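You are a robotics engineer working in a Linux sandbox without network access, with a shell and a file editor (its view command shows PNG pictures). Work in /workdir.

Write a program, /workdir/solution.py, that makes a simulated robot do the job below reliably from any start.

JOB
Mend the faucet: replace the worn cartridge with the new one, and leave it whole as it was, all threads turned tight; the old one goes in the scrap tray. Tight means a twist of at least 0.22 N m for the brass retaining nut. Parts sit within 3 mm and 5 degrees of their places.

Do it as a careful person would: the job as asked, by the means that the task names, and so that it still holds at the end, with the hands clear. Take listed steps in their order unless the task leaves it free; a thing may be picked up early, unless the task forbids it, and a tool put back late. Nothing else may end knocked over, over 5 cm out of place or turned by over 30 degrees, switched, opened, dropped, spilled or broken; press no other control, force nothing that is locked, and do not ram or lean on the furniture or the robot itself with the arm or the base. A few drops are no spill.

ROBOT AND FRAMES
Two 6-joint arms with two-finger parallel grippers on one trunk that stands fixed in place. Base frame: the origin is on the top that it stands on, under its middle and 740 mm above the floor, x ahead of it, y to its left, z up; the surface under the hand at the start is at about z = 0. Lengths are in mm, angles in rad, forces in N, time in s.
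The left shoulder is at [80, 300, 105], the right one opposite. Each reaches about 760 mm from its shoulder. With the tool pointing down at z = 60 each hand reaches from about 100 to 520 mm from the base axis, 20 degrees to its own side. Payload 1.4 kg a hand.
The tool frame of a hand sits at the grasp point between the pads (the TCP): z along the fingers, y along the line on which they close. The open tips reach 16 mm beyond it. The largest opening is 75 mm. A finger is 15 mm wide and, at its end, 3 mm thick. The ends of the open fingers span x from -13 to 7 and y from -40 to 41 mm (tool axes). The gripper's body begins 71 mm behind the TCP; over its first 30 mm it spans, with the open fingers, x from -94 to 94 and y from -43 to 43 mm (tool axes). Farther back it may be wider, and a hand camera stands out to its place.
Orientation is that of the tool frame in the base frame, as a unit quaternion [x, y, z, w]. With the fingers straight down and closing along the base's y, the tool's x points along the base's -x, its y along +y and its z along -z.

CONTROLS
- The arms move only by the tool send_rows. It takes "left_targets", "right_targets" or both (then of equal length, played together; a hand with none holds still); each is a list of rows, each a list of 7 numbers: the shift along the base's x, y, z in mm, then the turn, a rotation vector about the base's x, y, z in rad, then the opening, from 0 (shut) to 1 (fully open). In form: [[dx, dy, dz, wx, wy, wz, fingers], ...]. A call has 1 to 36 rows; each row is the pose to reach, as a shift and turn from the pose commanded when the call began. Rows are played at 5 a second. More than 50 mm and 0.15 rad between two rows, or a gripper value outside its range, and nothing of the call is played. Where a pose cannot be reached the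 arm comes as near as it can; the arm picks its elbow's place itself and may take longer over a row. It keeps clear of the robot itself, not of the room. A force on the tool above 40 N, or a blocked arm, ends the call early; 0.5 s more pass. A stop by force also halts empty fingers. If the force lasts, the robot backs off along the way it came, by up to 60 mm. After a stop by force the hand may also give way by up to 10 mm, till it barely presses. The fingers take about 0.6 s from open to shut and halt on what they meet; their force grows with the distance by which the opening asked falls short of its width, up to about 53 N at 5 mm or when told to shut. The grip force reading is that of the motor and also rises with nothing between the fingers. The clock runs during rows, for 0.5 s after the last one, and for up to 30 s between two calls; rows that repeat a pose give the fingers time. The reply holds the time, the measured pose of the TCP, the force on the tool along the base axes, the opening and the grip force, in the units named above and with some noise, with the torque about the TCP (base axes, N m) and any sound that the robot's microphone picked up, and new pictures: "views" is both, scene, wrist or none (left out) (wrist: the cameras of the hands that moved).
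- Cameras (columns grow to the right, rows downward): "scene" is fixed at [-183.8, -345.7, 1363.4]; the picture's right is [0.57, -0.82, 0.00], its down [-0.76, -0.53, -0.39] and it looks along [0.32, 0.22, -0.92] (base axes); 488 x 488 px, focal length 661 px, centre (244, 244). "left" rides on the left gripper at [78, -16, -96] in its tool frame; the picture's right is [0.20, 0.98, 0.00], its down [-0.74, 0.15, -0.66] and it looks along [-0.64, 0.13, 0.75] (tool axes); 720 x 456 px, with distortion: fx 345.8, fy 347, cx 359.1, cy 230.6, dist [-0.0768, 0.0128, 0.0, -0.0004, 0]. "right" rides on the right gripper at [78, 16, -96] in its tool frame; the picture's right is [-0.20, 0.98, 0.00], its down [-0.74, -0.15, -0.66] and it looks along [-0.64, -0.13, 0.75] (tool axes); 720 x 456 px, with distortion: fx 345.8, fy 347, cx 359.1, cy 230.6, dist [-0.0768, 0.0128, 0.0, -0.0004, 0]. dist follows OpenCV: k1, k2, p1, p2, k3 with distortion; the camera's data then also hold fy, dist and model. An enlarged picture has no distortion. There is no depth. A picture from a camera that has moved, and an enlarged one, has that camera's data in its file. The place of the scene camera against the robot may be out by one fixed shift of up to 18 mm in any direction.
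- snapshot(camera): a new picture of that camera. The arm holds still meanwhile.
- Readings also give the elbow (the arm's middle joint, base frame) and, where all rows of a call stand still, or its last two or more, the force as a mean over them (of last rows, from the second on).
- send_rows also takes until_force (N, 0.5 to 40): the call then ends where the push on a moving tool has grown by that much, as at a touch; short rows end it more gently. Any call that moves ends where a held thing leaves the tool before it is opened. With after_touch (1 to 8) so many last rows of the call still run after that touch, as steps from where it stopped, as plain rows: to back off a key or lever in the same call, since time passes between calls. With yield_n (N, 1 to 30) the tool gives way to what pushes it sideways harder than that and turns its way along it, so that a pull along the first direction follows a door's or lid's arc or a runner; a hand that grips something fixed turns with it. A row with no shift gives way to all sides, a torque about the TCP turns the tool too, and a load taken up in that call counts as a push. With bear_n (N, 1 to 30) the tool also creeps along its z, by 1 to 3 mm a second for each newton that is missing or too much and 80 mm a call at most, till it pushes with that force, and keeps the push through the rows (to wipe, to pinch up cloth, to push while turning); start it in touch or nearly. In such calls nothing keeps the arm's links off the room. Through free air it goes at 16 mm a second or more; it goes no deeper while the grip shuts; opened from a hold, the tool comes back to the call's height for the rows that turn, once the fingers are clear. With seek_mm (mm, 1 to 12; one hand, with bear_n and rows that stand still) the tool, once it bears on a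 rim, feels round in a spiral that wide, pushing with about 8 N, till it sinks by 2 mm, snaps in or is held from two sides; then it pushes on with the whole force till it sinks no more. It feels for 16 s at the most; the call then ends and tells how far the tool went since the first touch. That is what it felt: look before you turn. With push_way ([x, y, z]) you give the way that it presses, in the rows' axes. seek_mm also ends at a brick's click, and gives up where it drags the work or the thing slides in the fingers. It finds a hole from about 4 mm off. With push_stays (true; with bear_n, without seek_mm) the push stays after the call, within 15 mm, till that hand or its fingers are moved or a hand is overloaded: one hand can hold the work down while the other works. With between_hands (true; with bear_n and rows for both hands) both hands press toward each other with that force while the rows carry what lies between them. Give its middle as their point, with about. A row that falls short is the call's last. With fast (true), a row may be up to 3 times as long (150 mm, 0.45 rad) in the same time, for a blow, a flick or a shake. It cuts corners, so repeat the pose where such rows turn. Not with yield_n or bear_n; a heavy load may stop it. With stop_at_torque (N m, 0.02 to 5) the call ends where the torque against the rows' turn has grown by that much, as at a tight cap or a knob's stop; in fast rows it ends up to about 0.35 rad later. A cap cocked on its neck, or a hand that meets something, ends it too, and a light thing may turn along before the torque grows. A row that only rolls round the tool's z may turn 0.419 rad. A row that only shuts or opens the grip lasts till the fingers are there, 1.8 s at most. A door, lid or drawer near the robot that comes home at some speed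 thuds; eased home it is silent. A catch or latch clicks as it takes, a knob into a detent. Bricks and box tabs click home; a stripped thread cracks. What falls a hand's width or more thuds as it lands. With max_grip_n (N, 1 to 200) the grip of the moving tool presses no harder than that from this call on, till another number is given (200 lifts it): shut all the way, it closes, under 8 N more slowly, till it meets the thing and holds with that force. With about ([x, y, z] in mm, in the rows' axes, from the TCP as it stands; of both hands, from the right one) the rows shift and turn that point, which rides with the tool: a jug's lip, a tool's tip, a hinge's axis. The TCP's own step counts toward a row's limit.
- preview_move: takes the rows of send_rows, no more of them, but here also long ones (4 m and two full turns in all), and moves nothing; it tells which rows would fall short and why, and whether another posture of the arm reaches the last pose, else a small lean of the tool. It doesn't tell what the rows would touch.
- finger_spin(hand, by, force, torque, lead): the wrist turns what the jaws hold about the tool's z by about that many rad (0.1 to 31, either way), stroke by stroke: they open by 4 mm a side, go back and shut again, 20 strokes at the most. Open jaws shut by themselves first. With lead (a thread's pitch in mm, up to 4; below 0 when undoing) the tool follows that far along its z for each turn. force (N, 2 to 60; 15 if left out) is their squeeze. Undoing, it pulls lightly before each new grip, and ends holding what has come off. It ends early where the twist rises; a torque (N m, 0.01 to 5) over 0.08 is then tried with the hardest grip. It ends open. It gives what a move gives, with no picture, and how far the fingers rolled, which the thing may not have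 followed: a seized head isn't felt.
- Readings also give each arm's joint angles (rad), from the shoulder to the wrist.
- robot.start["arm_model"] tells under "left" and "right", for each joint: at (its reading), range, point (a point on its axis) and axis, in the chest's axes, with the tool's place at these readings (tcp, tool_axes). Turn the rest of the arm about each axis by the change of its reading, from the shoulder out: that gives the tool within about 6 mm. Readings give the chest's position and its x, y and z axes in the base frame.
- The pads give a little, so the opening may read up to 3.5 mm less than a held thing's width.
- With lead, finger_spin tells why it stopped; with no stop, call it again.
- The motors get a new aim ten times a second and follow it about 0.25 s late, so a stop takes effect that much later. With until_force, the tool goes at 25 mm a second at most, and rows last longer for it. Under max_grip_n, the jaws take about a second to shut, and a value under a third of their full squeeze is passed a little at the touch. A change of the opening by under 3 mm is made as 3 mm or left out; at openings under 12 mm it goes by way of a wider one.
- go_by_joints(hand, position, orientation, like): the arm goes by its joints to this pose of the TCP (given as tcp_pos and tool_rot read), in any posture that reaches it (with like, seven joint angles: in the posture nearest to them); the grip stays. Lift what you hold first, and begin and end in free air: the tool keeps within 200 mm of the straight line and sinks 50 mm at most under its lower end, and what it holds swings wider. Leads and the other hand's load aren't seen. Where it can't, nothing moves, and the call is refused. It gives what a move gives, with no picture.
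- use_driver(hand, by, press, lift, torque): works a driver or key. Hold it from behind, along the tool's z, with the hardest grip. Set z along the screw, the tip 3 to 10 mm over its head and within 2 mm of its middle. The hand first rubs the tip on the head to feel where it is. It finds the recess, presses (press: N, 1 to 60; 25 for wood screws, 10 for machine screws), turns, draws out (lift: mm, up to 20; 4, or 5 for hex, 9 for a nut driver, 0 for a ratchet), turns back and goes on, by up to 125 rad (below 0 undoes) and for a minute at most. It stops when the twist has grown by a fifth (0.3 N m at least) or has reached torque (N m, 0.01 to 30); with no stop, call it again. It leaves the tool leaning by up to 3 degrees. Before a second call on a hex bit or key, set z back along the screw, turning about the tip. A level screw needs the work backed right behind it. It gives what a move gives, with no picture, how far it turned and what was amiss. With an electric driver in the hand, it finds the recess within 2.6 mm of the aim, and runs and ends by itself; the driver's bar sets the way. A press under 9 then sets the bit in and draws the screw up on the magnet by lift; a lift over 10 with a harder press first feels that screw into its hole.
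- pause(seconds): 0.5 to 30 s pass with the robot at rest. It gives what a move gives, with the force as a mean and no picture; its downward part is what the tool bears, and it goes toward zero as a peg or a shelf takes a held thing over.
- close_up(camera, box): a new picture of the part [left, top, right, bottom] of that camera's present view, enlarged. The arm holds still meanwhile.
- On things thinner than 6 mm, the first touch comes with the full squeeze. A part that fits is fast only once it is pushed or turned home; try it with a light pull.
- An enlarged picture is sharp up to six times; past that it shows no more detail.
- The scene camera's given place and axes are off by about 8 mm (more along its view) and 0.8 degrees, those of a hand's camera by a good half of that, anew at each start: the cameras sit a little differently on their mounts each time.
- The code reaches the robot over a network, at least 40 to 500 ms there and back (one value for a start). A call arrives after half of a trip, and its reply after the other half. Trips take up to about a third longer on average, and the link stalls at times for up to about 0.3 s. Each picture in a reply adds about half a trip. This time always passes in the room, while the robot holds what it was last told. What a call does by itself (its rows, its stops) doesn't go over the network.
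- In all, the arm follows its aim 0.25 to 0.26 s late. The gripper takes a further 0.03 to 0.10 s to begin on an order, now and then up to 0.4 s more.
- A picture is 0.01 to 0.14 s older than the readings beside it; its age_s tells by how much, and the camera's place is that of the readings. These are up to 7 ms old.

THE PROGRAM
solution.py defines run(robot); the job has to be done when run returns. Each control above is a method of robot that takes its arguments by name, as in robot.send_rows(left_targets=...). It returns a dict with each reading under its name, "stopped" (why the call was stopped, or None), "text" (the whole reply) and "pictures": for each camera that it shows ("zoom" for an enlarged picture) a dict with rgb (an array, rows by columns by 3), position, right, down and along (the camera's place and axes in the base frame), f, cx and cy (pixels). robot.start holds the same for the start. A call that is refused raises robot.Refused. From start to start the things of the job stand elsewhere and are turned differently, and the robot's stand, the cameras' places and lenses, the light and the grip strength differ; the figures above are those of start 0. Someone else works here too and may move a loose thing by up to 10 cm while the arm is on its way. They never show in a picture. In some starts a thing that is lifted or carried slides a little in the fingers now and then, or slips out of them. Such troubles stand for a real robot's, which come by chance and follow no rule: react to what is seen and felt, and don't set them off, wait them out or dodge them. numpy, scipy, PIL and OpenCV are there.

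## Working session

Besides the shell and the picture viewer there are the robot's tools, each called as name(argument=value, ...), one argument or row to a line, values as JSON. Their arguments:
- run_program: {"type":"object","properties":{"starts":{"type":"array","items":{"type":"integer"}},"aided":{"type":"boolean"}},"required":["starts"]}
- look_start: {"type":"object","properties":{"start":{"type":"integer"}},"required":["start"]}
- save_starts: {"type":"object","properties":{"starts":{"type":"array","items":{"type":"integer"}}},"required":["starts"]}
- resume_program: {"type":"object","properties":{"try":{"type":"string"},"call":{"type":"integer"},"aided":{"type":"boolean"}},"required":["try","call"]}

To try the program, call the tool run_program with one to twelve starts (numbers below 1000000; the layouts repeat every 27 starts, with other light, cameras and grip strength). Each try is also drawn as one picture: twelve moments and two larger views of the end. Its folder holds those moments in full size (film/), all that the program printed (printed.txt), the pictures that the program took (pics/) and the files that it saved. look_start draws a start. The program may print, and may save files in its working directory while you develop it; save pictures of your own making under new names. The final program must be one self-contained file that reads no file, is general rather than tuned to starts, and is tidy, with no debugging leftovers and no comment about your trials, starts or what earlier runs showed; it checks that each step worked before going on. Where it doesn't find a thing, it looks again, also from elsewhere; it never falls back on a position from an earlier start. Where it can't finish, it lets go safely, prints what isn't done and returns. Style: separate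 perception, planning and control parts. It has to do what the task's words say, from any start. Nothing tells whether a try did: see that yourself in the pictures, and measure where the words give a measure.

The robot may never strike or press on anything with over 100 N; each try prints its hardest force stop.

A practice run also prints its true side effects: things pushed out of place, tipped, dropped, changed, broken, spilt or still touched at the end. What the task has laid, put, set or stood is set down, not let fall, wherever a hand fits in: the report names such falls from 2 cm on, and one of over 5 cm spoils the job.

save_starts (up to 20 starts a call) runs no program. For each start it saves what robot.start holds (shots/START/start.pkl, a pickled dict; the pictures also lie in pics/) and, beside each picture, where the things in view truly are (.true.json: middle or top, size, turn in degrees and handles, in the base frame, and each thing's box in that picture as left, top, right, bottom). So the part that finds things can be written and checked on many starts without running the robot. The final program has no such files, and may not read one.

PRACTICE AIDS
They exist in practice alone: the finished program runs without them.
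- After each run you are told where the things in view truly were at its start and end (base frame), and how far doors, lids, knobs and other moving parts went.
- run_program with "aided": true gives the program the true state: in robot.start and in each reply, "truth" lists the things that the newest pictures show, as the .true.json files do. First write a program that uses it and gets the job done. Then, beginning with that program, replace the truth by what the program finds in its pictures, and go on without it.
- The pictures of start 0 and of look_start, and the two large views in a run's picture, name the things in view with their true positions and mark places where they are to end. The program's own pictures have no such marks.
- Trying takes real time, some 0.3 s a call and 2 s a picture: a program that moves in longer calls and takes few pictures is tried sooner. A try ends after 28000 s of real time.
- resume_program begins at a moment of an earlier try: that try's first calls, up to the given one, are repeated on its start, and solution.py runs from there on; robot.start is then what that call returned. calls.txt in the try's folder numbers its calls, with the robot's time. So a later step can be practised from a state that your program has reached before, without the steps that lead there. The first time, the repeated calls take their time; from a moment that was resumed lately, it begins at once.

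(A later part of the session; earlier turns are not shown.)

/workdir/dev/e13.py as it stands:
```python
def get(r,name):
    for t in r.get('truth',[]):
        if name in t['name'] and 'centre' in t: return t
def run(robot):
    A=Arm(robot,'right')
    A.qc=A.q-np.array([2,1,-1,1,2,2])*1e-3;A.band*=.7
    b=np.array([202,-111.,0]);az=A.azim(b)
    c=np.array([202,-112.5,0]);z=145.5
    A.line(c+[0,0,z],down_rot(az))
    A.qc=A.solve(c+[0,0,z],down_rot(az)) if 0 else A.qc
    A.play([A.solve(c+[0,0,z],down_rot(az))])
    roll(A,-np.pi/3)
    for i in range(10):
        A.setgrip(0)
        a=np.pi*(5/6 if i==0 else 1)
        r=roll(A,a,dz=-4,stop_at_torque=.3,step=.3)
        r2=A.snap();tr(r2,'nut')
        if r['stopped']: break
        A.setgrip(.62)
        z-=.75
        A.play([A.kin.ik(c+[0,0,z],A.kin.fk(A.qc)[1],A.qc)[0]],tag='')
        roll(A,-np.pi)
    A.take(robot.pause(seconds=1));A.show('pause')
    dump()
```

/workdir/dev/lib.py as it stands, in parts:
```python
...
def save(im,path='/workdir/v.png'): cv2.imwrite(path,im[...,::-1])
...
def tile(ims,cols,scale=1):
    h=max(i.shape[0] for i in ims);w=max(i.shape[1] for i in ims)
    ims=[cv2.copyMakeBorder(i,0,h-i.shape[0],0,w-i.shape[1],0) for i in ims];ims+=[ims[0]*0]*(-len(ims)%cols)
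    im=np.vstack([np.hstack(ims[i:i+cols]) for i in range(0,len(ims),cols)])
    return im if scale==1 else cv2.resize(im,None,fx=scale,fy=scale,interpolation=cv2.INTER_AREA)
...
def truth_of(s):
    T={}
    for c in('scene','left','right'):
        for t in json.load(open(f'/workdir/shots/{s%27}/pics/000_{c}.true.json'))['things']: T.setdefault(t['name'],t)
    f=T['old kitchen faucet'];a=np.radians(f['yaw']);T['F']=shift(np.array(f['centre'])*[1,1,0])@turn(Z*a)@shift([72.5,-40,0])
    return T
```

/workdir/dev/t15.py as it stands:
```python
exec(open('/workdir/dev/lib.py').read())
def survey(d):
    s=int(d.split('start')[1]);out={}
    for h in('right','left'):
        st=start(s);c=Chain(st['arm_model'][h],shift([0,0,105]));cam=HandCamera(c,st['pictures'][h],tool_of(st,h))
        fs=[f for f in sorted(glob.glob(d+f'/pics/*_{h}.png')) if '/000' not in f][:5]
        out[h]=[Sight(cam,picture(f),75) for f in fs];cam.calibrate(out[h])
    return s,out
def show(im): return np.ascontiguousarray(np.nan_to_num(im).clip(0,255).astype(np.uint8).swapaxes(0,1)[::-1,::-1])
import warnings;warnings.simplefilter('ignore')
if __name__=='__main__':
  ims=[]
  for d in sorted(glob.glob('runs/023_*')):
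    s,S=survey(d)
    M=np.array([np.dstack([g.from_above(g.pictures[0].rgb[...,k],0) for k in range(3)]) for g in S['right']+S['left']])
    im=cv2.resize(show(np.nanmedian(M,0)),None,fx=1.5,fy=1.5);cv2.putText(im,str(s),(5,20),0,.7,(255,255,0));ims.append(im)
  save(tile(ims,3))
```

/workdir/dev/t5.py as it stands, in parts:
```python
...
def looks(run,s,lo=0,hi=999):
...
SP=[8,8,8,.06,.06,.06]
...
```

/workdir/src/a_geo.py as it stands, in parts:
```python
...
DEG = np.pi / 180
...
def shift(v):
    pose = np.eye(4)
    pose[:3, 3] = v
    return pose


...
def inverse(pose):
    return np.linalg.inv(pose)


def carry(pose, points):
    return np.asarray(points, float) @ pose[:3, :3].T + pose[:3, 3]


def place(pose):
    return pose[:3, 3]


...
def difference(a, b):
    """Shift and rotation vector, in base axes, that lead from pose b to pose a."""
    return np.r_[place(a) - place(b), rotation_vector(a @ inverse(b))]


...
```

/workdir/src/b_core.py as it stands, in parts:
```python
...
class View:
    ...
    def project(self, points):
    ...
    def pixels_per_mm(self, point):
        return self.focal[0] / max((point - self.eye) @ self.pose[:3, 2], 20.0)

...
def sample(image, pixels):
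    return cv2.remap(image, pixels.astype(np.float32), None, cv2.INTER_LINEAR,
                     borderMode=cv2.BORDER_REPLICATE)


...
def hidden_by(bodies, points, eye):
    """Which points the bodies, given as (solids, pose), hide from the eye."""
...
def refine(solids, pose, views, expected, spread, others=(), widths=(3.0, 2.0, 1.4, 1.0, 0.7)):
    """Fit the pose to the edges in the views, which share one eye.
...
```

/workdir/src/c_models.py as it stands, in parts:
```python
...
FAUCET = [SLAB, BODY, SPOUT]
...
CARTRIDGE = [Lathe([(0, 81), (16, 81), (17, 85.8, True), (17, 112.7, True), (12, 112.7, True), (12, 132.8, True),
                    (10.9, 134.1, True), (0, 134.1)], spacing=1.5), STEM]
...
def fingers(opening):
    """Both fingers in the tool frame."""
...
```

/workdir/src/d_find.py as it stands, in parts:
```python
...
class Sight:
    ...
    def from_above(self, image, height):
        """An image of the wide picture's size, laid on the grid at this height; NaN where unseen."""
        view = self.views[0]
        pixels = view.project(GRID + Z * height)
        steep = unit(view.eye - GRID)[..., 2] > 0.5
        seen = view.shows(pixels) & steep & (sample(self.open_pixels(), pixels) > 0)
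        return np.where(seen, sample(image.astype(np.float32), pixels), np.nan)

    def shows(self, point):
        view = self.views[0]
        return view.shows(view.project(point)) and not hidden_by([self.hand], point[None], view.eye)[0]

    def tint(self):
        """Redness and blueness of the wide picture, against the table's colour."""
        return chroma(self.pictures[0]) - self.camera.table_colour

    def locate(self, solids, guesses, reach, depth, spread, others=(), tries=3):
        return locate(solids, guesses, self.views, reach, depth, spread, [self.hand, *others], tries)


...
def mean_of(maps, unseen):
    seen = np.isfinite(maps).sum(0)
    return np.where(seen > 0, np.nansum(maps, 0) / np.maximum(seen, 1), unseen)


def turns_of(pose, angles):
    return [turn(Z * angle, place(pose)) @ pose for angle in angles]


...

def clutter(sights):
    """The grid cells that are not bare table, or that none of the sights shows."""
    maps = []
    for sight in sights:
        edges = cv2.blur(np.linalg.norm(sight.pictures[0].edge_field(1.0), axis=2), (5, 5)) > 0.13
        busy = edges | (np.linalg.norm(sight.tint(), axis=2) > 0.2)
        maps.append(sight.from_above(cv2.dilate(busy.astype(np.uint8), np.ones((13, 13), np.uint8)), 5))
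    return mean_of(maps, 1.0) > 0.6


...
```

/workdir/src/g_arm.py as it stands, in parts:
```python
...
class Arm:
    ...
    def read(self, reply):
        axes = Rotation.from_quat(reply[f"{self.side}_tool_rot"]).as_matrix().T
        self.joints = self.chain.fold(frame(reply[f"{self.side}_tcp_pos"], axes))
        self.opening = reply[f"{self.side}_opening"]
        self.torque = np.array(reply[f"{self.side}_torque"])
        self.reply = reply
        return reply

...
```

View /workdir/v.png

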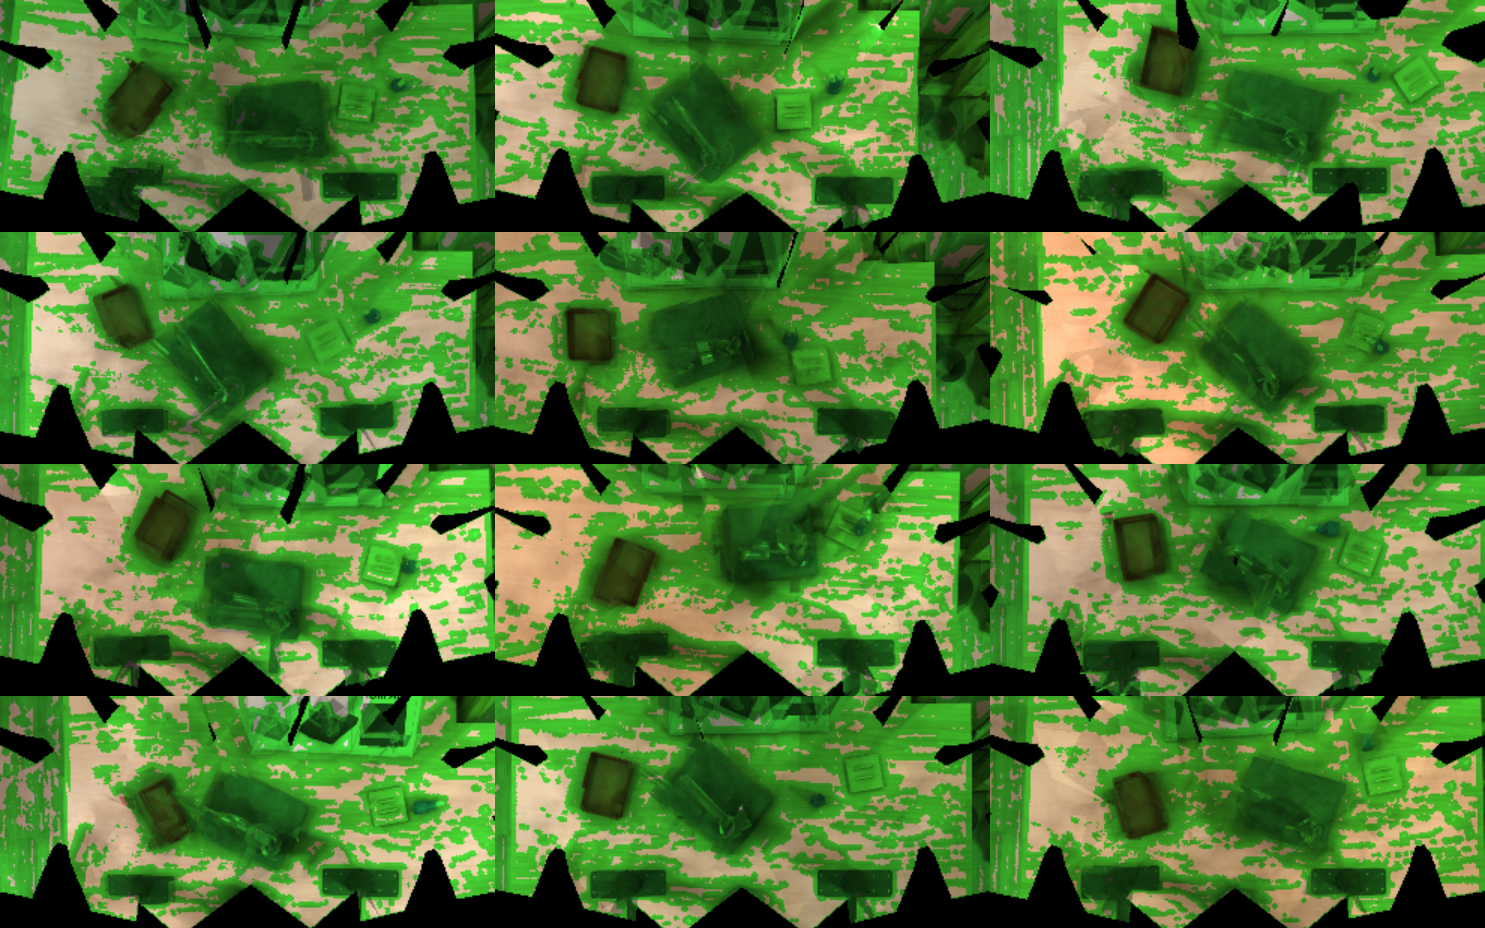

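```bash
cd /workdir; python3 - <<'E'
s=open('/workdir/src/d_find.py').read()
a=s.index('def clutter');b=s.index('ROUGH = ')
s=s[:a]+'''def busy_pixels(sight):
    """Long sharp edges, and colours other than the table's."""
    view = sight.pictures[0]
    smooth = cv2.GaussianBlur(view.log.mean(2), (0, 0), 0.7)
    slopes = [(1500 * cv2.Sobel(smooth, -1, *d, scale=1 / 8)).astype(np.int16) for d in ((1, 0), (0, 1))]
    _, labels, stats, _ = cv2.connectedComponentsWithStats(cv2.Canny(*slopes, 28, 60, L2gradient=True))
    edges = (labels > 0) & (stats[:, 2:4].max(1) > 18)[labels]
    return cv2.dilate((edges | (np.linalg.norm(sight.tint(), axis=2) > 0.22)).astype(np.uint8), np.ones((15, 15)))


def clutter(sights):
    """The grid cells that are not bare table, or that none of the sights shows."""
    return mean_of([sight.from_above(busy_pixels(sight), 5) for sight in sights], 1.0) > 0.55


'''+s[b:]
s=s.replace('''        return view.shows(view.project(point)) and not hidden_by([self.hand], point[None], view.eye)[0]
''','''        return view.shows(view.project(point))
''')
open('/workdir/src/d_find.py','w').write(s)
E
rm -f v.png; python3 dev/t17.py | cut -c1-40
```

```text
0 2.5s 0.85 1 [ 5. -0.  0.] cart 0.51 [ 
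1 2.5s 0.79 1 [-6.  4. -2.] cart 0.71 [-
13 2.3s 0.82 1 [15.  0.  0.] cart 0.68 [
18 2.3s 0.56 0 [ 1. 17.  0.] cart 0.58 [
21 2.9s 0.77 0 [-8.  6.  1.] cart 0.83 [
23 2.2s 0.81 1 [-2. -5.  1.] cart 0.73 [
25 2.2s 0.81 1 [-11.   3.   2.] cart 0.6
26 3.8s 0.76 1 [-3. -6. -2.] cart 0.71 [
3 3.2s 0.76 2 [-8.  1. -1.] cart 0.64 [-
6 2.7s 0.82 0 [ 5. -1. -1.] cart 0.69 [-
8 2.7s 0.82 1 [-0.  1. -0.] cart 0.55 [-
9 3.2s 0.81 1 [3. 3. 2.] cart 0.70 [3. 8
```

View /workdir/v.png

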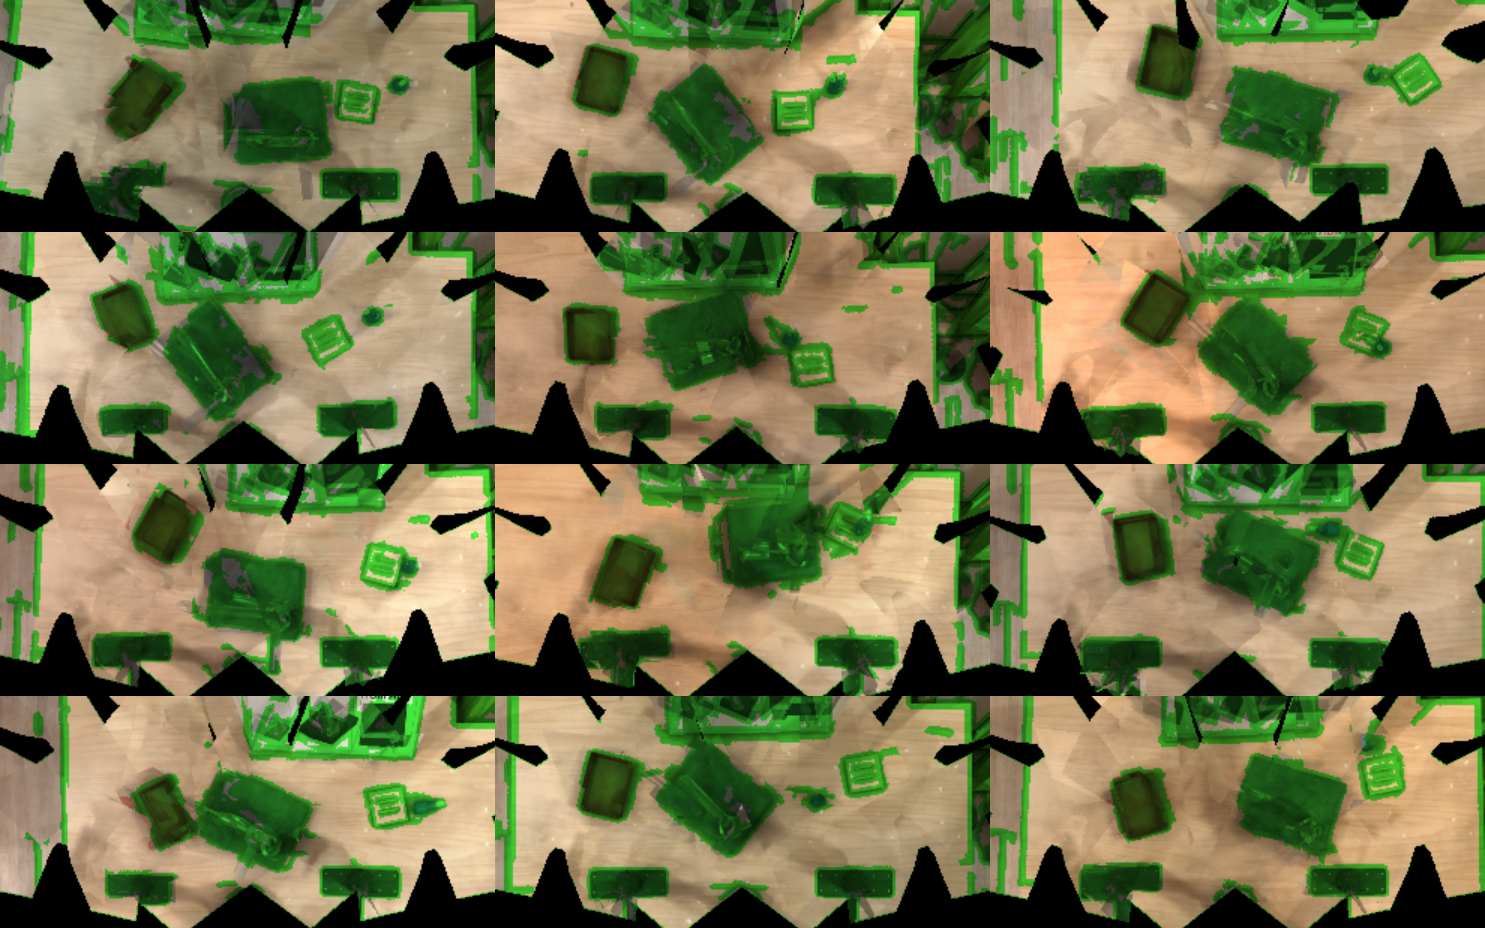

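```bash
cd /workdir; cat > dev/t18.py <<'E'
__name__='x';exec(open('/workdir/dev/t5.py').read())
ims=[]
for run,lo,hi in(('013_start4',151,152),('013_start4',168,176),('016_start4',181,230),('017_start4',0,214),('015_start4',150,160)):
    F=truth_of(4)['F']
    for L in looks(run,4,lo,hi):
        if len(L['V'])<2 or np.linalg.norm((place(L['tool'])-place(F))[:2])>90: continue
        o=[(fingers(75),L['tool'])]
        A,q=locate(FAUCET,turns_of(F,(-.05,0,.05)),L['V'][:1],24,12,SP,o);A,q=refine(FAUCET,A,L['V'],A,SP,o+[(CARTRIDGE[:1],A)])
        G=[p for z in(0,4) for p in turns_of(A@shift(Z*z),np.arange(0,90,15)*DEG)]
        B,qb=locate(CARTRIDGE,G,L['V'][::-1],1,0,[.7,.7,3,.02,.02,.3],o+[(FAUCET,A)],tries=12)
        print(L['name'],'%.2f %.2f'%(q,qb),difference(inverse(A)@B@shift(Z*130),shift(Z*130))*[1,1,1,57,57,57])
        v=L['V'][-1];u=v.project(carry(A,Z*130)).astype(int);h=int(36*v.pixels_per_mm(carry(A,Z*130)))
        im=cv2.getRectSubPix(v.rgb,(2*h,2*h),tuple(map(float,u)));im=cv2.resize(im,(360,360))
        a,r=np.meshgrid(np.arange(-90,270)*DEG,np.arange(11,18.5,.125));B0=A@shift(Z*(inverse(A)@B@[0,0,130,1]-[0,0,130,0])[2])
        st=sample(v.rgb,v.project(carry(B0,np.dstack([r*np.cos(a),r*np.sin(a),112.7+0*r]))));st[:6,[90,270]]=(0,255,0)
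        ims.append(np.vstack([im,st]))
save(tile(ims,4))
E
rm -f v.png; python3 dev/t18.py; grep -h "cartridge" runs/016_start4/printed.txt runs/017_start4/printed.txt | tail -12
```

```text
    T worn cartridge [203.0, -112.0, 166.0] [34.0, 34.0, 79.0] -36.0 2 [126.0, 206.0]
    T worn cartridge [202.0, -111.0, 165.0] [34.0, 34.0, 79.0] -35.0 2 [125.0, 205.0]
    T worn cartridge [202.0, -111.0, 144.0] [34.0, 34.0, 79.0] -35.0 2 [104.0, 185.0]
    T worn cartridge [202.0, -111.0, 121.0] [34.0, 34.0, 79.0] -35.0 1 [81.0, 160.0]
    T worn cartridge [202.0, -111.0, 120.0] [34.0, 34.0, 79.0] -42.0 1 [81.0, 160.0]
    T worn cartridge [202.0, -111.0, 120.0] [34.0, 34.0, 79.0] -49.0 1 [81.0, 160.0]
    T worn cartridge [202.0, -111.0, 120.0] [34.0, 34.0, 79.0] -56.0 1 [80.0, 160.0]
    T worn cartridge [201.0, -111.0, 120.0] [34.0, 34.0, 79.0] -62.0 2 [80.0, 160.0]
    T worn cartridge [201.0, -111.0, 119.0] [34.0, 34.0, 79.0] -69.0 2 [79.0, 160.0]
    T worn cartridge [202.0, -111.0, 117.0] [34.0, 34.0, 79.0] -76.0 1 [77.0, 157.0]
    T worn cartridge [201.0, -111.0, 117.0] [34.0, 34.0, 79.0] -77.0 1 [77.0, 157.0]
    T worn cartridge [201.0, -111.0, 117.0] [34.0, 34.0, 79.0] -77.0 1 [77.0, 157.0]Traceback (most recent call last):
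  File "/workdir/dev/t18.py", line 1, in <module>
    __name__='x';exec(open('/workdir/dev/t5.py').read())
                 ~~~~^^^^^^^^^^^^^^^^^^^^^^^^^^^^^^^^^^^
  File "<string>", line 2, in <module>
TypeError: View.__init__() takes 2 positional arguments but 3 were given
```

View /workdir/v.png

```text
The path /workdir/v.png does not exist. Please provide a valid path.
```

```bash
cd /workdir; sed -i 's/View(start(0)\[.pictures.\]\[h\],inverse(tool_of(start(0),h))).pose/inverse(tool_of(start(0),h))@View(start(0)["pictures"][h]).given/; s/v=View(st\[.pictures.\]\[h\],inverse(tool_of(st,h)))/v=View(st["pictures"][h]);v.pose=inverse(tool_of(st,h))@v.given/' dev/t5.py; python3 dev/t18.py
```

```text
013_start4/151r 0.83 0.72 [-0.01 -0.57  0.81 -0.03 -0.08 -2.38]
013_start4/172r 0.81 0.73 [-0.02 -0.05  0.05 -0.14  0.84  7.42]
013_start4/175r 0.84 0.72 [ 0.15 -0.5   1.24  0.01 -0.06 12.21]
```

View /workdir/v.png

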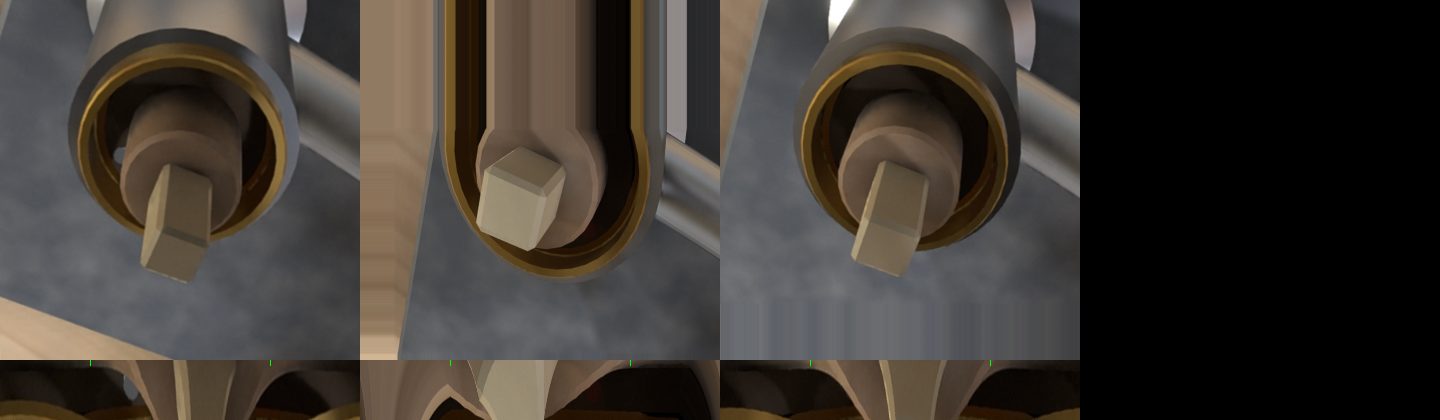

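```bash
cd /workdir; grep -h -v "^    T\|settle e0" runs/016_start4/printed.txt | tail -14 | cut -c1-260; echo; grep -h -v "settle e0" runs/018_start4/printed.txt | tail -16 | cut -c1-280; echo; head -8 runs/019_start4/printed.txt | cut -c1-280; echo; grep -h "roll -\|roll 3" runs/01[0-3]_start4/printed.txt | tail -6 | cut -c1-200; cat dev/e13.py | tail -14
```

```text
51s line t=189.9 r p=[218.6 -93.2 194.4] rot=[5.1 -10.4 53.1] f=[1 3 2] tq=[0.00 -0.04 -0.02] o=22.6 g=60 lag=[-1 13 -5 -11 -1 1] 
63s line t=192.9 r p=[205.2 -111.2 193.6] rot=[8.7 -8.6 86.9] f=[0 1 0] tq=[0.01 -0.04 -0.08] o=22.6 g=60 lag=[-10 13 -1 -12 5 6] 
72s settled t=194.5 r p=[202.6 -111.1 190.9] rot=[8.5 -8.6 86.9] f=[1 0 -0] tq=[0.01 0.03 0.02] o=22.6 g=60 lag=[-10 11 -2 4 -5 -8] 
79s settled t=196.1 r p=[200.8 -109.7 190.8] rot=[8.7 -8.9 87.2] f=[2 2 2] tq=[-0.04 0.00 0.04] o=22.6 g=60 lag=[-5 13 -6 8 7 2] 
92s line t=199.1 r p=[201.5 -110.2 169.8] rot=[8.7 -9.0 87.2] f=[2 2 1] tq=[-0.05 0.04 0.02] o=22.6 g=60 lag=[-4 9 1 2 1 -4] 
104s line t=202.2 r p=[201.6 -110.4 145.7] rot=[9.0 -10.0 87.0] f=[0 1 5] tq=[-0.04 0.03 0.00] o=22.6 g=60 lag=[-3 -2 -16 16 -0 0] 
114s line t=204.2 r p=[202.1 -110.3 145.5] rot=[8.9 -11.4 80.6] f=[-0 1 5] tq=[-0.09 0.00 0.05] o=22.6 g=60 lag=[-2 -6 -20 22 -13 -18] 
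122s line t=206.2 r p=[202.1 -110.5 145.5] rot=[8.0 -11.8 73.4] f=[0 1 6] tq=[-0.09 0.00 0.06] o=22.6 g=60 lag=[-1 -10 -17 20 -9 -11] 
131s line t=208.2 r p=[202.0 -110.5 145.5] rot=[7.2 -12.3 66.3] f=[0 0 4] tq=[-0.08 0.05 0.04] o=22.6 g=60 lag=[2 -13 -13 17 -4 -5] 
140s line t=210.1 r p=[202.3 -110.5 145.5] rot=[6.5 -12.4 59.9] f=[-1 -0 3] tq=[-0.02 0.01 0.08] o=22.6 g=60 lag=[1 -12 -14 17 -6 -14] 
147s line t=212.0 r p=[202.7 -111.4 144.4] rot=[5.5 -12.6 52.7] f=[0 -0 1] tq=[-0.02 0.02 0.06] o=22.6 g=60 lag=[1 -13 -9 9 -0 -10] 
156s line t=214.0 r p=[203.0 -111.3 142.1] rot=[4.7 -12.5 46.4] f=[1 -1 -0] tq=[-0.05 0.15 0.10] o=22.6 g=61 lag=[0 -9 -2 -2 -3 -19] 
165s line t=215.8 r p=[203.3 -111.0 142.0] rot=[4.2 -12.8 41.7] f=[1 -0 0] tq=[-0.03 0.20 0.46] o=22.7 g=60 lag=[2 -11 -0 -8 -8 -54] 
175s line t=217.8 r p=[203.8 -110.7 142.1] rot=[3.5 -13.1 35.4] f=[-1 -3 -1] tq=[0.02 0.11 0.50] o=22.4 g=60 lag=[4 -11 -0 -11 -6 -62] 

356s grip t=312.0 r p=[202.2 -111.4 140.3] rot=[-0.5 0.0 -36.4] f=[1 1 1] tq=[-0.01 0.03 0.04] o=46.2 g=0 lag=[6 12 -21 16 4 -4] 
365s roll -3.14 t=315.5 r p=[205.2 -111.5 140.7] rot=[-0.2 -0.5 142.4] f=[1 1 1] tq=[0.07 -0.02 -0.02] o=46.2 g=0 lag=[-10 5 -3 -8 1 2] 
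371s grip t=316.8 r p=[202.3 -114.8 139.8] rot=[0.2 0.8 142.4] f=[-0 0 -0] tq=[-0.06 -0.04 0.01] o=31.4 g=60 lag=[-6 4 2 5 -1 5] 
389s roll 3.14 t=319.9 r p=[202.4 -111.6 139.9] rot=[-0.6 0.1 -36.1] f=[0 4 6] tq=[-0.49 0.13 0.08] o=31.2 g=60 lag=[4 15 -25 20 3 -10] 
    T brass retaining nut [202.0, -111.0, 123.0] [38.0, 38.0, 22.0] 176.0 0 [112.0, 134.0]
398s grip t=321.7 r p=[202.6 -111.5 139.9] rot=[-0.7 0.0 -36.2] f=[1 1 2] tq=[-0.03 0.01 0.02] o=46.2 g=0 lag=[6 16 -26 21 6 -6] 
407s roll -3.14 t=325.2 r p=[205.3 -110.9 139.2] rot=[-0.2 -0.3 142.2] f=[2 3 1] tq=[0.05 0.01 -0.04] o=46.2 g=0 lag=[-9 10 -4 -10 1 7] 
412s grip t=326.5 r p=[201.9 -115.0 138.9] rot=[0.3 1.1 142.5] f=[0 1 0] tq=[-0.09 0.11 -0.04] o=31.4 g=60 lag=[-6 6 1 8 -2 3] 
429s roll 3.14 t=329.6 r p=[202.2 -111.3 138.9] rot=[-0.2 0.2 -36.4] f=[-1 3 2] tq=[-0.44 0.17 0.10] o=31.2 g=60 lag=[2 11 -19 14 -2 -7] 
    T brass retaining nut [202.0, -111.0, 122.0] [38.0, 38.0, 22.0] -5.0 0 [111.0, 133.0]
439s grip t=331.6 r p=[200.3 -112.4 136.0] rot=[-0.7 0.3 -36.5] f=[-0 -0 0] tq=[-0.02 0.01 0.06] o=46.2 g=0 lag=[6 9 -6 11 1 -2] 
448s roll -3.14 t=335.2 r p=[205.5 -110.1 139.4] rot=[0.5 -0.6 142.1] f=[0 1 -0] tq=[0.02 -0.05 -0.02] o=46.2 g=0 lag=[-14 11 -10 -7 -7 4] 
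453s grip t=336.5 r p=[202.3 -114.8 138.4] rot=[0.8 0.8 142.3] f=[1 -0 -0] tq=[-0.12 0.21 -0.01] o=31.4 g=60 lag=[-12 5 -1 7 -8 2] 
460s roll 3.14 t=338.1 r p=[201.6 -114.0 138.7] rot=[0.7 0.5 104.3] f=[-0 2 2] tq=[0.18 -0.18 -0.35] o=31.4 g=60 lag=[0 0 0 0 0 0] stopped in row 4 (right hand): the torque grew by the amount asked; the commanded pose is now the measured one
    T brass retaining nut [202.0, -111.0, 122.0] [38.0, 38.0, 22.0] -46.0 0 [111.0, 133.0]
473s pause t=340.5 r p=[201.6 -113.9 138.7] rot=[0.7 0.5 104.3] f=[1 1 1] tq=[0.22 -0.10 -0.26] o=31.4 g=60 lag=[0 0 -0 -0 -0 0] 

322s roll 0.20 t=342.6 r p=[201.2 -114.1 138.5] rot=[0.7 0.5 104.0] f=[-0 1 1] tq=[-0.37 0.48 -0.03] o=31.4 g=60 lag=[0 0 0 0 0 0] stopped in row 6 (right hand): the torque grew by the amount asked; the commanded pose is now the measured one
329s pause t=343.9 r p=[201.2 -114.1 138.5] rot=[0.7 0.5 103.9] f=[1 1 1] tq=[-0.17 0.37 -0.06] o=31.4 g=59 lag=[-0 0 -0 -0 -0 1] 
338s roll 0.20 t=345.6 r p=[202.0 -114.7 138.4] rot=[0.7 0.5 103.8] f=[1 1 -0] tq=[-0.20 0.29 -0.06] o=31.4 g=60 lag=[0 0 0 0 0 0] stopped in row 3 (right hand): the torque grew by the amount asked; the commanded pose is now the measured one
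345s pause t=346.9 r p=[201.9 -114.7 138.4] rot=[0.8 0.5 103.6] f=[0 0 1] tq=[-0.12 0.16 -0.01] o=31.4 g=60 lag=[-1 -0 -0 -0 -2 2] 
    T old kitchen faucet [219.0, -30.0, 64.0] [245.0, 180.0, 127.0] -73.0 0 [0.0, 127.0]
    T brass retaining nut [202.0, -111.0, 122.0] [38.0, 38.0, 22.0] -46.0 0 [111.0, 133.0]
355s grip t=348.9 r p=[201.6 -114.5 138.4] rot=[0.8 0.5 103.6] f=[1 -1 0] tq=[0.02 0.00 0.04] o=74.8 g=0 lag=[0 -0 -0 -0 -2 3] 
358s line t=350.4 r p=[201.2 -114.9 172.2] rot=[0.7 0.3 103.5] f=[-1 -1 -2] tq=[0.02 0.00 0.00] o=74.8 g=0 lag=[2 -11 18 -15 3 5] 

    A.play([A.solve(c+[0,0,z],down_rot(az))])
    roll(A,-np.pi/3)
    for i in range(10):
        A.setgrip(0)
        a=np.pi*(5/6 if i==0 else 1)
        r=roll(A,a,dz=-4,stop_at_torque=.3,step=.3)
        r2=A.snap();tr(r2,'nut')
        if r['stopped']: break
        A.setgrip(.62)
        z-=.75
        A.play([A.kin.ik(c+[0,0,z],A.kin.fk(A.qc)[1],A.qc)[0]],tag='')
        roll(A,-np.pi)
    A.take(robot.pause(seconds=1));A.show('pause')
    dump()
```

```bash
cd /workdir; grep -h -v "settle e0" runs/019_start4/printed.txt | grep -A16 "settled" | sed -n 1,24p | cut -c1-210; echo; grep -h -v "settle e0" runs/021_start4/printed.txt | cut -c1-210 | tail -16; echo; grep -h "pop" -B2 runs/00[4-7]_start4/printed.txt | cut -c1-230 | head -12
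```

```text
418s settled t=371.1 r p=[200.5 -114.8 182.5] rot=[3.8 -7.4 52.6] f=[1 2 1] tq=[-0.01 0.06 0.01] o=48.1 g=60 lag=[3 10 -1 6 -8 13] 
    T chrome dome [200.0, -111.0, 173.0] [50.0, 50.0, 28.0] -70.0 2 [158.0, 188.0]
424s settled t=372.7 r p=[201.6 -115.3 183.8] rot=[4.0 -7.6 53.1] f=[2 1 -1] tq=[-0.02 0.06 0.02] o=48.1 g=60 lag=[3 9 15 -0 -5 8] 
    T chrome dome [202.0, -112.0, 175.0] [50.0, 50.0, 28.0] -70.0 2 [160.0, 190.0]
440s line t=377.1 r p=[201.2 -114.2 140.2] rot=[4.4 -7.8 53.0] f=[-0 0 0] tq=[-0.01 0.01 0.00] o=48.1 g=60 lag=[0 0 0 0 0 0] stopped in row 11 (right hand): the force on the tool changed by as much as was asked
    T chrome dome [202.0, -111.0, 131.0] [50.0, 50.0, 28.0] -70.0 2 [116.0, 146.0]
451s line t=378.9 r p=[201.2 -113.9 139.7] rot=[4.8 -8.6 53.1] f=[1 1 8] tq=[-0.08 0.09 -0.05] o=48.1 g=60 lag=[0 -5 -23 24 -1 1] 
    T chrome dome [202.0, -111.0, 130.0] [50.0, 50.0, 28.0] -70.0 2 [115.0, 146.0]
463s line t=381.1 r p=[201.3 -114.1 138.7] rot=[5.8 -10.6 52.9] f=[-0 1 12] tq=[-0.13 0.17 -0.01] o=48.1 g=60 lag=[-2 -30 -32 33 -2 1] 
    T chrome dome [202.0, -111.0, 130.0] [50.0, 50.0, 28.0] -70.0 3 [115.0, 145.0]
479s line t=384.0 r p=[200.9 -113.9 136.2] rot=[7.3 -13.3 52.9] f=[1 -2 19] tq=[0.15 0.48 0.05] o=48.2 g=60 lag=[0 -48 -47 47 -2 2] heard: snap
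    T chrome dome [202.0, -111.0, 129.0] [50.0, 50.0, 28.0] -70.0 0 [115.0, 143.0]
487s grip t=385.8 r p=[200.0 -115.2 117.6] rot=[6.1 -10.9 52.8] f=[-0 0 1] tq=[-0.07 0.07 0.00] o=75.0 g=0 lag=[-0 -14 -2 13 -1 4] 
    T chrome dome [202.0, -111.0, 129.0] [50.0, 50.0, 28.0] -70.0 0 [115.0, 143.0]
493s line t=388.0 r p=[200.2 -115.6 172.9] rot=[6.5 -12.0 53.0] f=[-0 -2 -2] tq=[0.05 -0.04 -0.02] o=75.0 g=0 lag=[-1 -23 28 -23 -1 -3] 
500s travel t=391.1 r p=[287.4 -411.8 191.3] rot=[-4.5 -16.9 -24.9] f=[0 -0 1] tq=[-0.04 0.07 -0.01] o=75.0 g=0 lag=[8 -10 11 3 15 10] 
504s travel t=392.6 r p=[290.9 -413.4 62.8] rot=[-4.5 -17.5 -24.7] f=[1 -0 1] tq=[-0.01 0.08 0.02] o=75.0 g=0 lag=[7 -9 5 -2 12 5] 
    T faucet lever [261.0, -400.0, 9.0] [36.0, 103.0, 23.0] -115.0 10 [-12.0, 29.0]
513s line t=395.7 r p=[293.2 -414.9 21.9] rot=[-4.3 -18.0 -24.7] f=[1 -0 1] tq=[0.00 0.00 0.00] o=75.0 g=0 lag=[4 -16 -1 -3 11 4] 

224s settled t=407.7 r p=[203.5 -113.0 178.3] rot=[0.5 -4.4 16.2] f=[-3 -2 -1] tq=[-0.04 -0.05 -0.02] o=34.8 g=60 lag=[9 -8 1 20 13 13] 
    T faucet lever [167.0, -121.0, 170.0] [36.0, 103.0, 23.0] -75.0 3 [155.0, 184.0]
233s settled t=409.4 r p=[207.5 -111.5 174.9] rot=[0.6 -4.4 16.1] f=[-1 2 2] tq=[-0.05 -0.04 -0.03] o=34.8 g=60 lag=[4 -1 -12 14 3 9] 
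    T faucet lever [171.0, -119.0, 166.0] [36.0, 103.0, 23.0] -75.0 3 [152.0, 181.0]
249s line t=412.1 r p=[206.1 -111.9 167.6] rot=[0.6 -4.1 16.1] f=[-1 -1 -1] tq=[-0.04 -0.02 0.01] o=34.8 g=60 lag=[0 0 0 0 0 0] stopped in row 4 (right hand): the force on the tool changed by as much as was ask
    T faucet lever [170.0, -120.0, 159.0] [36.0, 103.0, 23.0] -75.0 3 [145.0, 173.0]
260s line t=414.0 r p=[205.7 -112.0 166.2] rot=[1.6 -5.3 16.1] f=[1 1 7] tq=[-0.09 0.03 -0.03] o=34.8 g=60 lag=[1 -16 -20 17 3 2] 
    T faucet lever [170.0, -120.0, 156.0] [36.0, 103.0, 23.0] -75.0 0 [144.0, 168.0]
272s line t=416.1 r p=[205.7 -112.3 165.2] rot=[3.3 -7.2 16.0] f=[-1 -0 13] tq=[-0.14 0.03 -0.02] o=34.8 g=60 lag=[-1 -28 -42 34 3 2] 
    T faucet lever [170.0, -120.0, 154.0] [36.0, 103.0, 23.0] -75.0 3 [140.0, 168.0]
287s line t=419.0 r p=[205.3 -112.4 164.5] rot=[5.8 -9.9 16.0] f=[-3 1 21] tq=[-0.80 -0.07 -0.05] o=34.9 g=60 lag=[-0 -41 -63 51 1 -0] heard: snap
    T faucet lever [170.0, -120.0, 154.0] [36.0, 103.0, 23.0] -75.0 3 [140.0, 168.0]
296s line t=420.6 r p=[204.8 -112.1 164.7] rot=[6.0 -10.1 16.1] f=[-0 1 -2] tq=[-0.60 0.02 0.00] o=35.0 g=60 lag=[3 -5 10 -11 4 2] 
300s grip t=421.9 r p=[204.8 -112.0 164.8] rot=[6.0 -10.1 16.1] f=[0 1 -0] tq=[-0.01 0.03 0.01] o=75.0 g=0 lag=[3 -5 9 -10 4 3] 
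302s line t=423.2 r p=[206.5 -110.8 192.7] rot=[7.0 -11.2 15.9] f=[-2 -2 -2] tq=[0.02 -0.05 0.02] o=75.0 g=0 lag=[4 -7 15 -23 14 -2] 
    T faucet lever [170.0, -120.0, 155.0] [36.0, 103.0, 23.0] -75.0 0 [144.0, 167.0]

53s snap
64s shift t=15.0 r p=[201.7 -113.6 159.3] rot=[0.8 0.9 16.9] f=[-3.4 -3.5 -4.0] tq=[0.53 0.00 -0.06] o=34.6 g=59.7 q5=1.45 q7=0.52  
75s shift t=16.2 r p=[202.3 -113.1 164.7] rot=[0.8 1.0 16.9] f=[-2.0 -1.0 -2.6] tq=[0.05 -0.01 0.01] o=34.6 g=59.3 q5=1.48 q7=0.52  heard: pop
--
209s shift t=44.9 r p=[200.8 -113.8 133.9] rot=[0.2 -0.1 53.4] f=[0.2 0.5 1.2] tq=[0.00 0.10 -0.04] o=48.7 g=59.5 q5=1.35 q7=-0.01  
215s snap
360s spin {'by': -6.3, 'force': 30, 'lead': -1.5} t=70.6 r p=[201.3 -110.0 133.6] rot=[1.9 -0.1 80.2] f=[-0.7 -0.6 -0.1] tq=[0.04 0.00 -0.02] o=48.2 g=56.5 q5=1.34 q7=-0.41 it has come off its thread and is still held heard: pop |
--
102s shift t=46.7 r p=[201.1 -113.3 138.0] rot=[0.2 -0.2 53.4] f=[-0.7 -0.3 -1.1] tq=[-0.03 -0.04 0.02] o=48.6 g=59.2 q5=1.36 q7=-0.01 heard: pop
```

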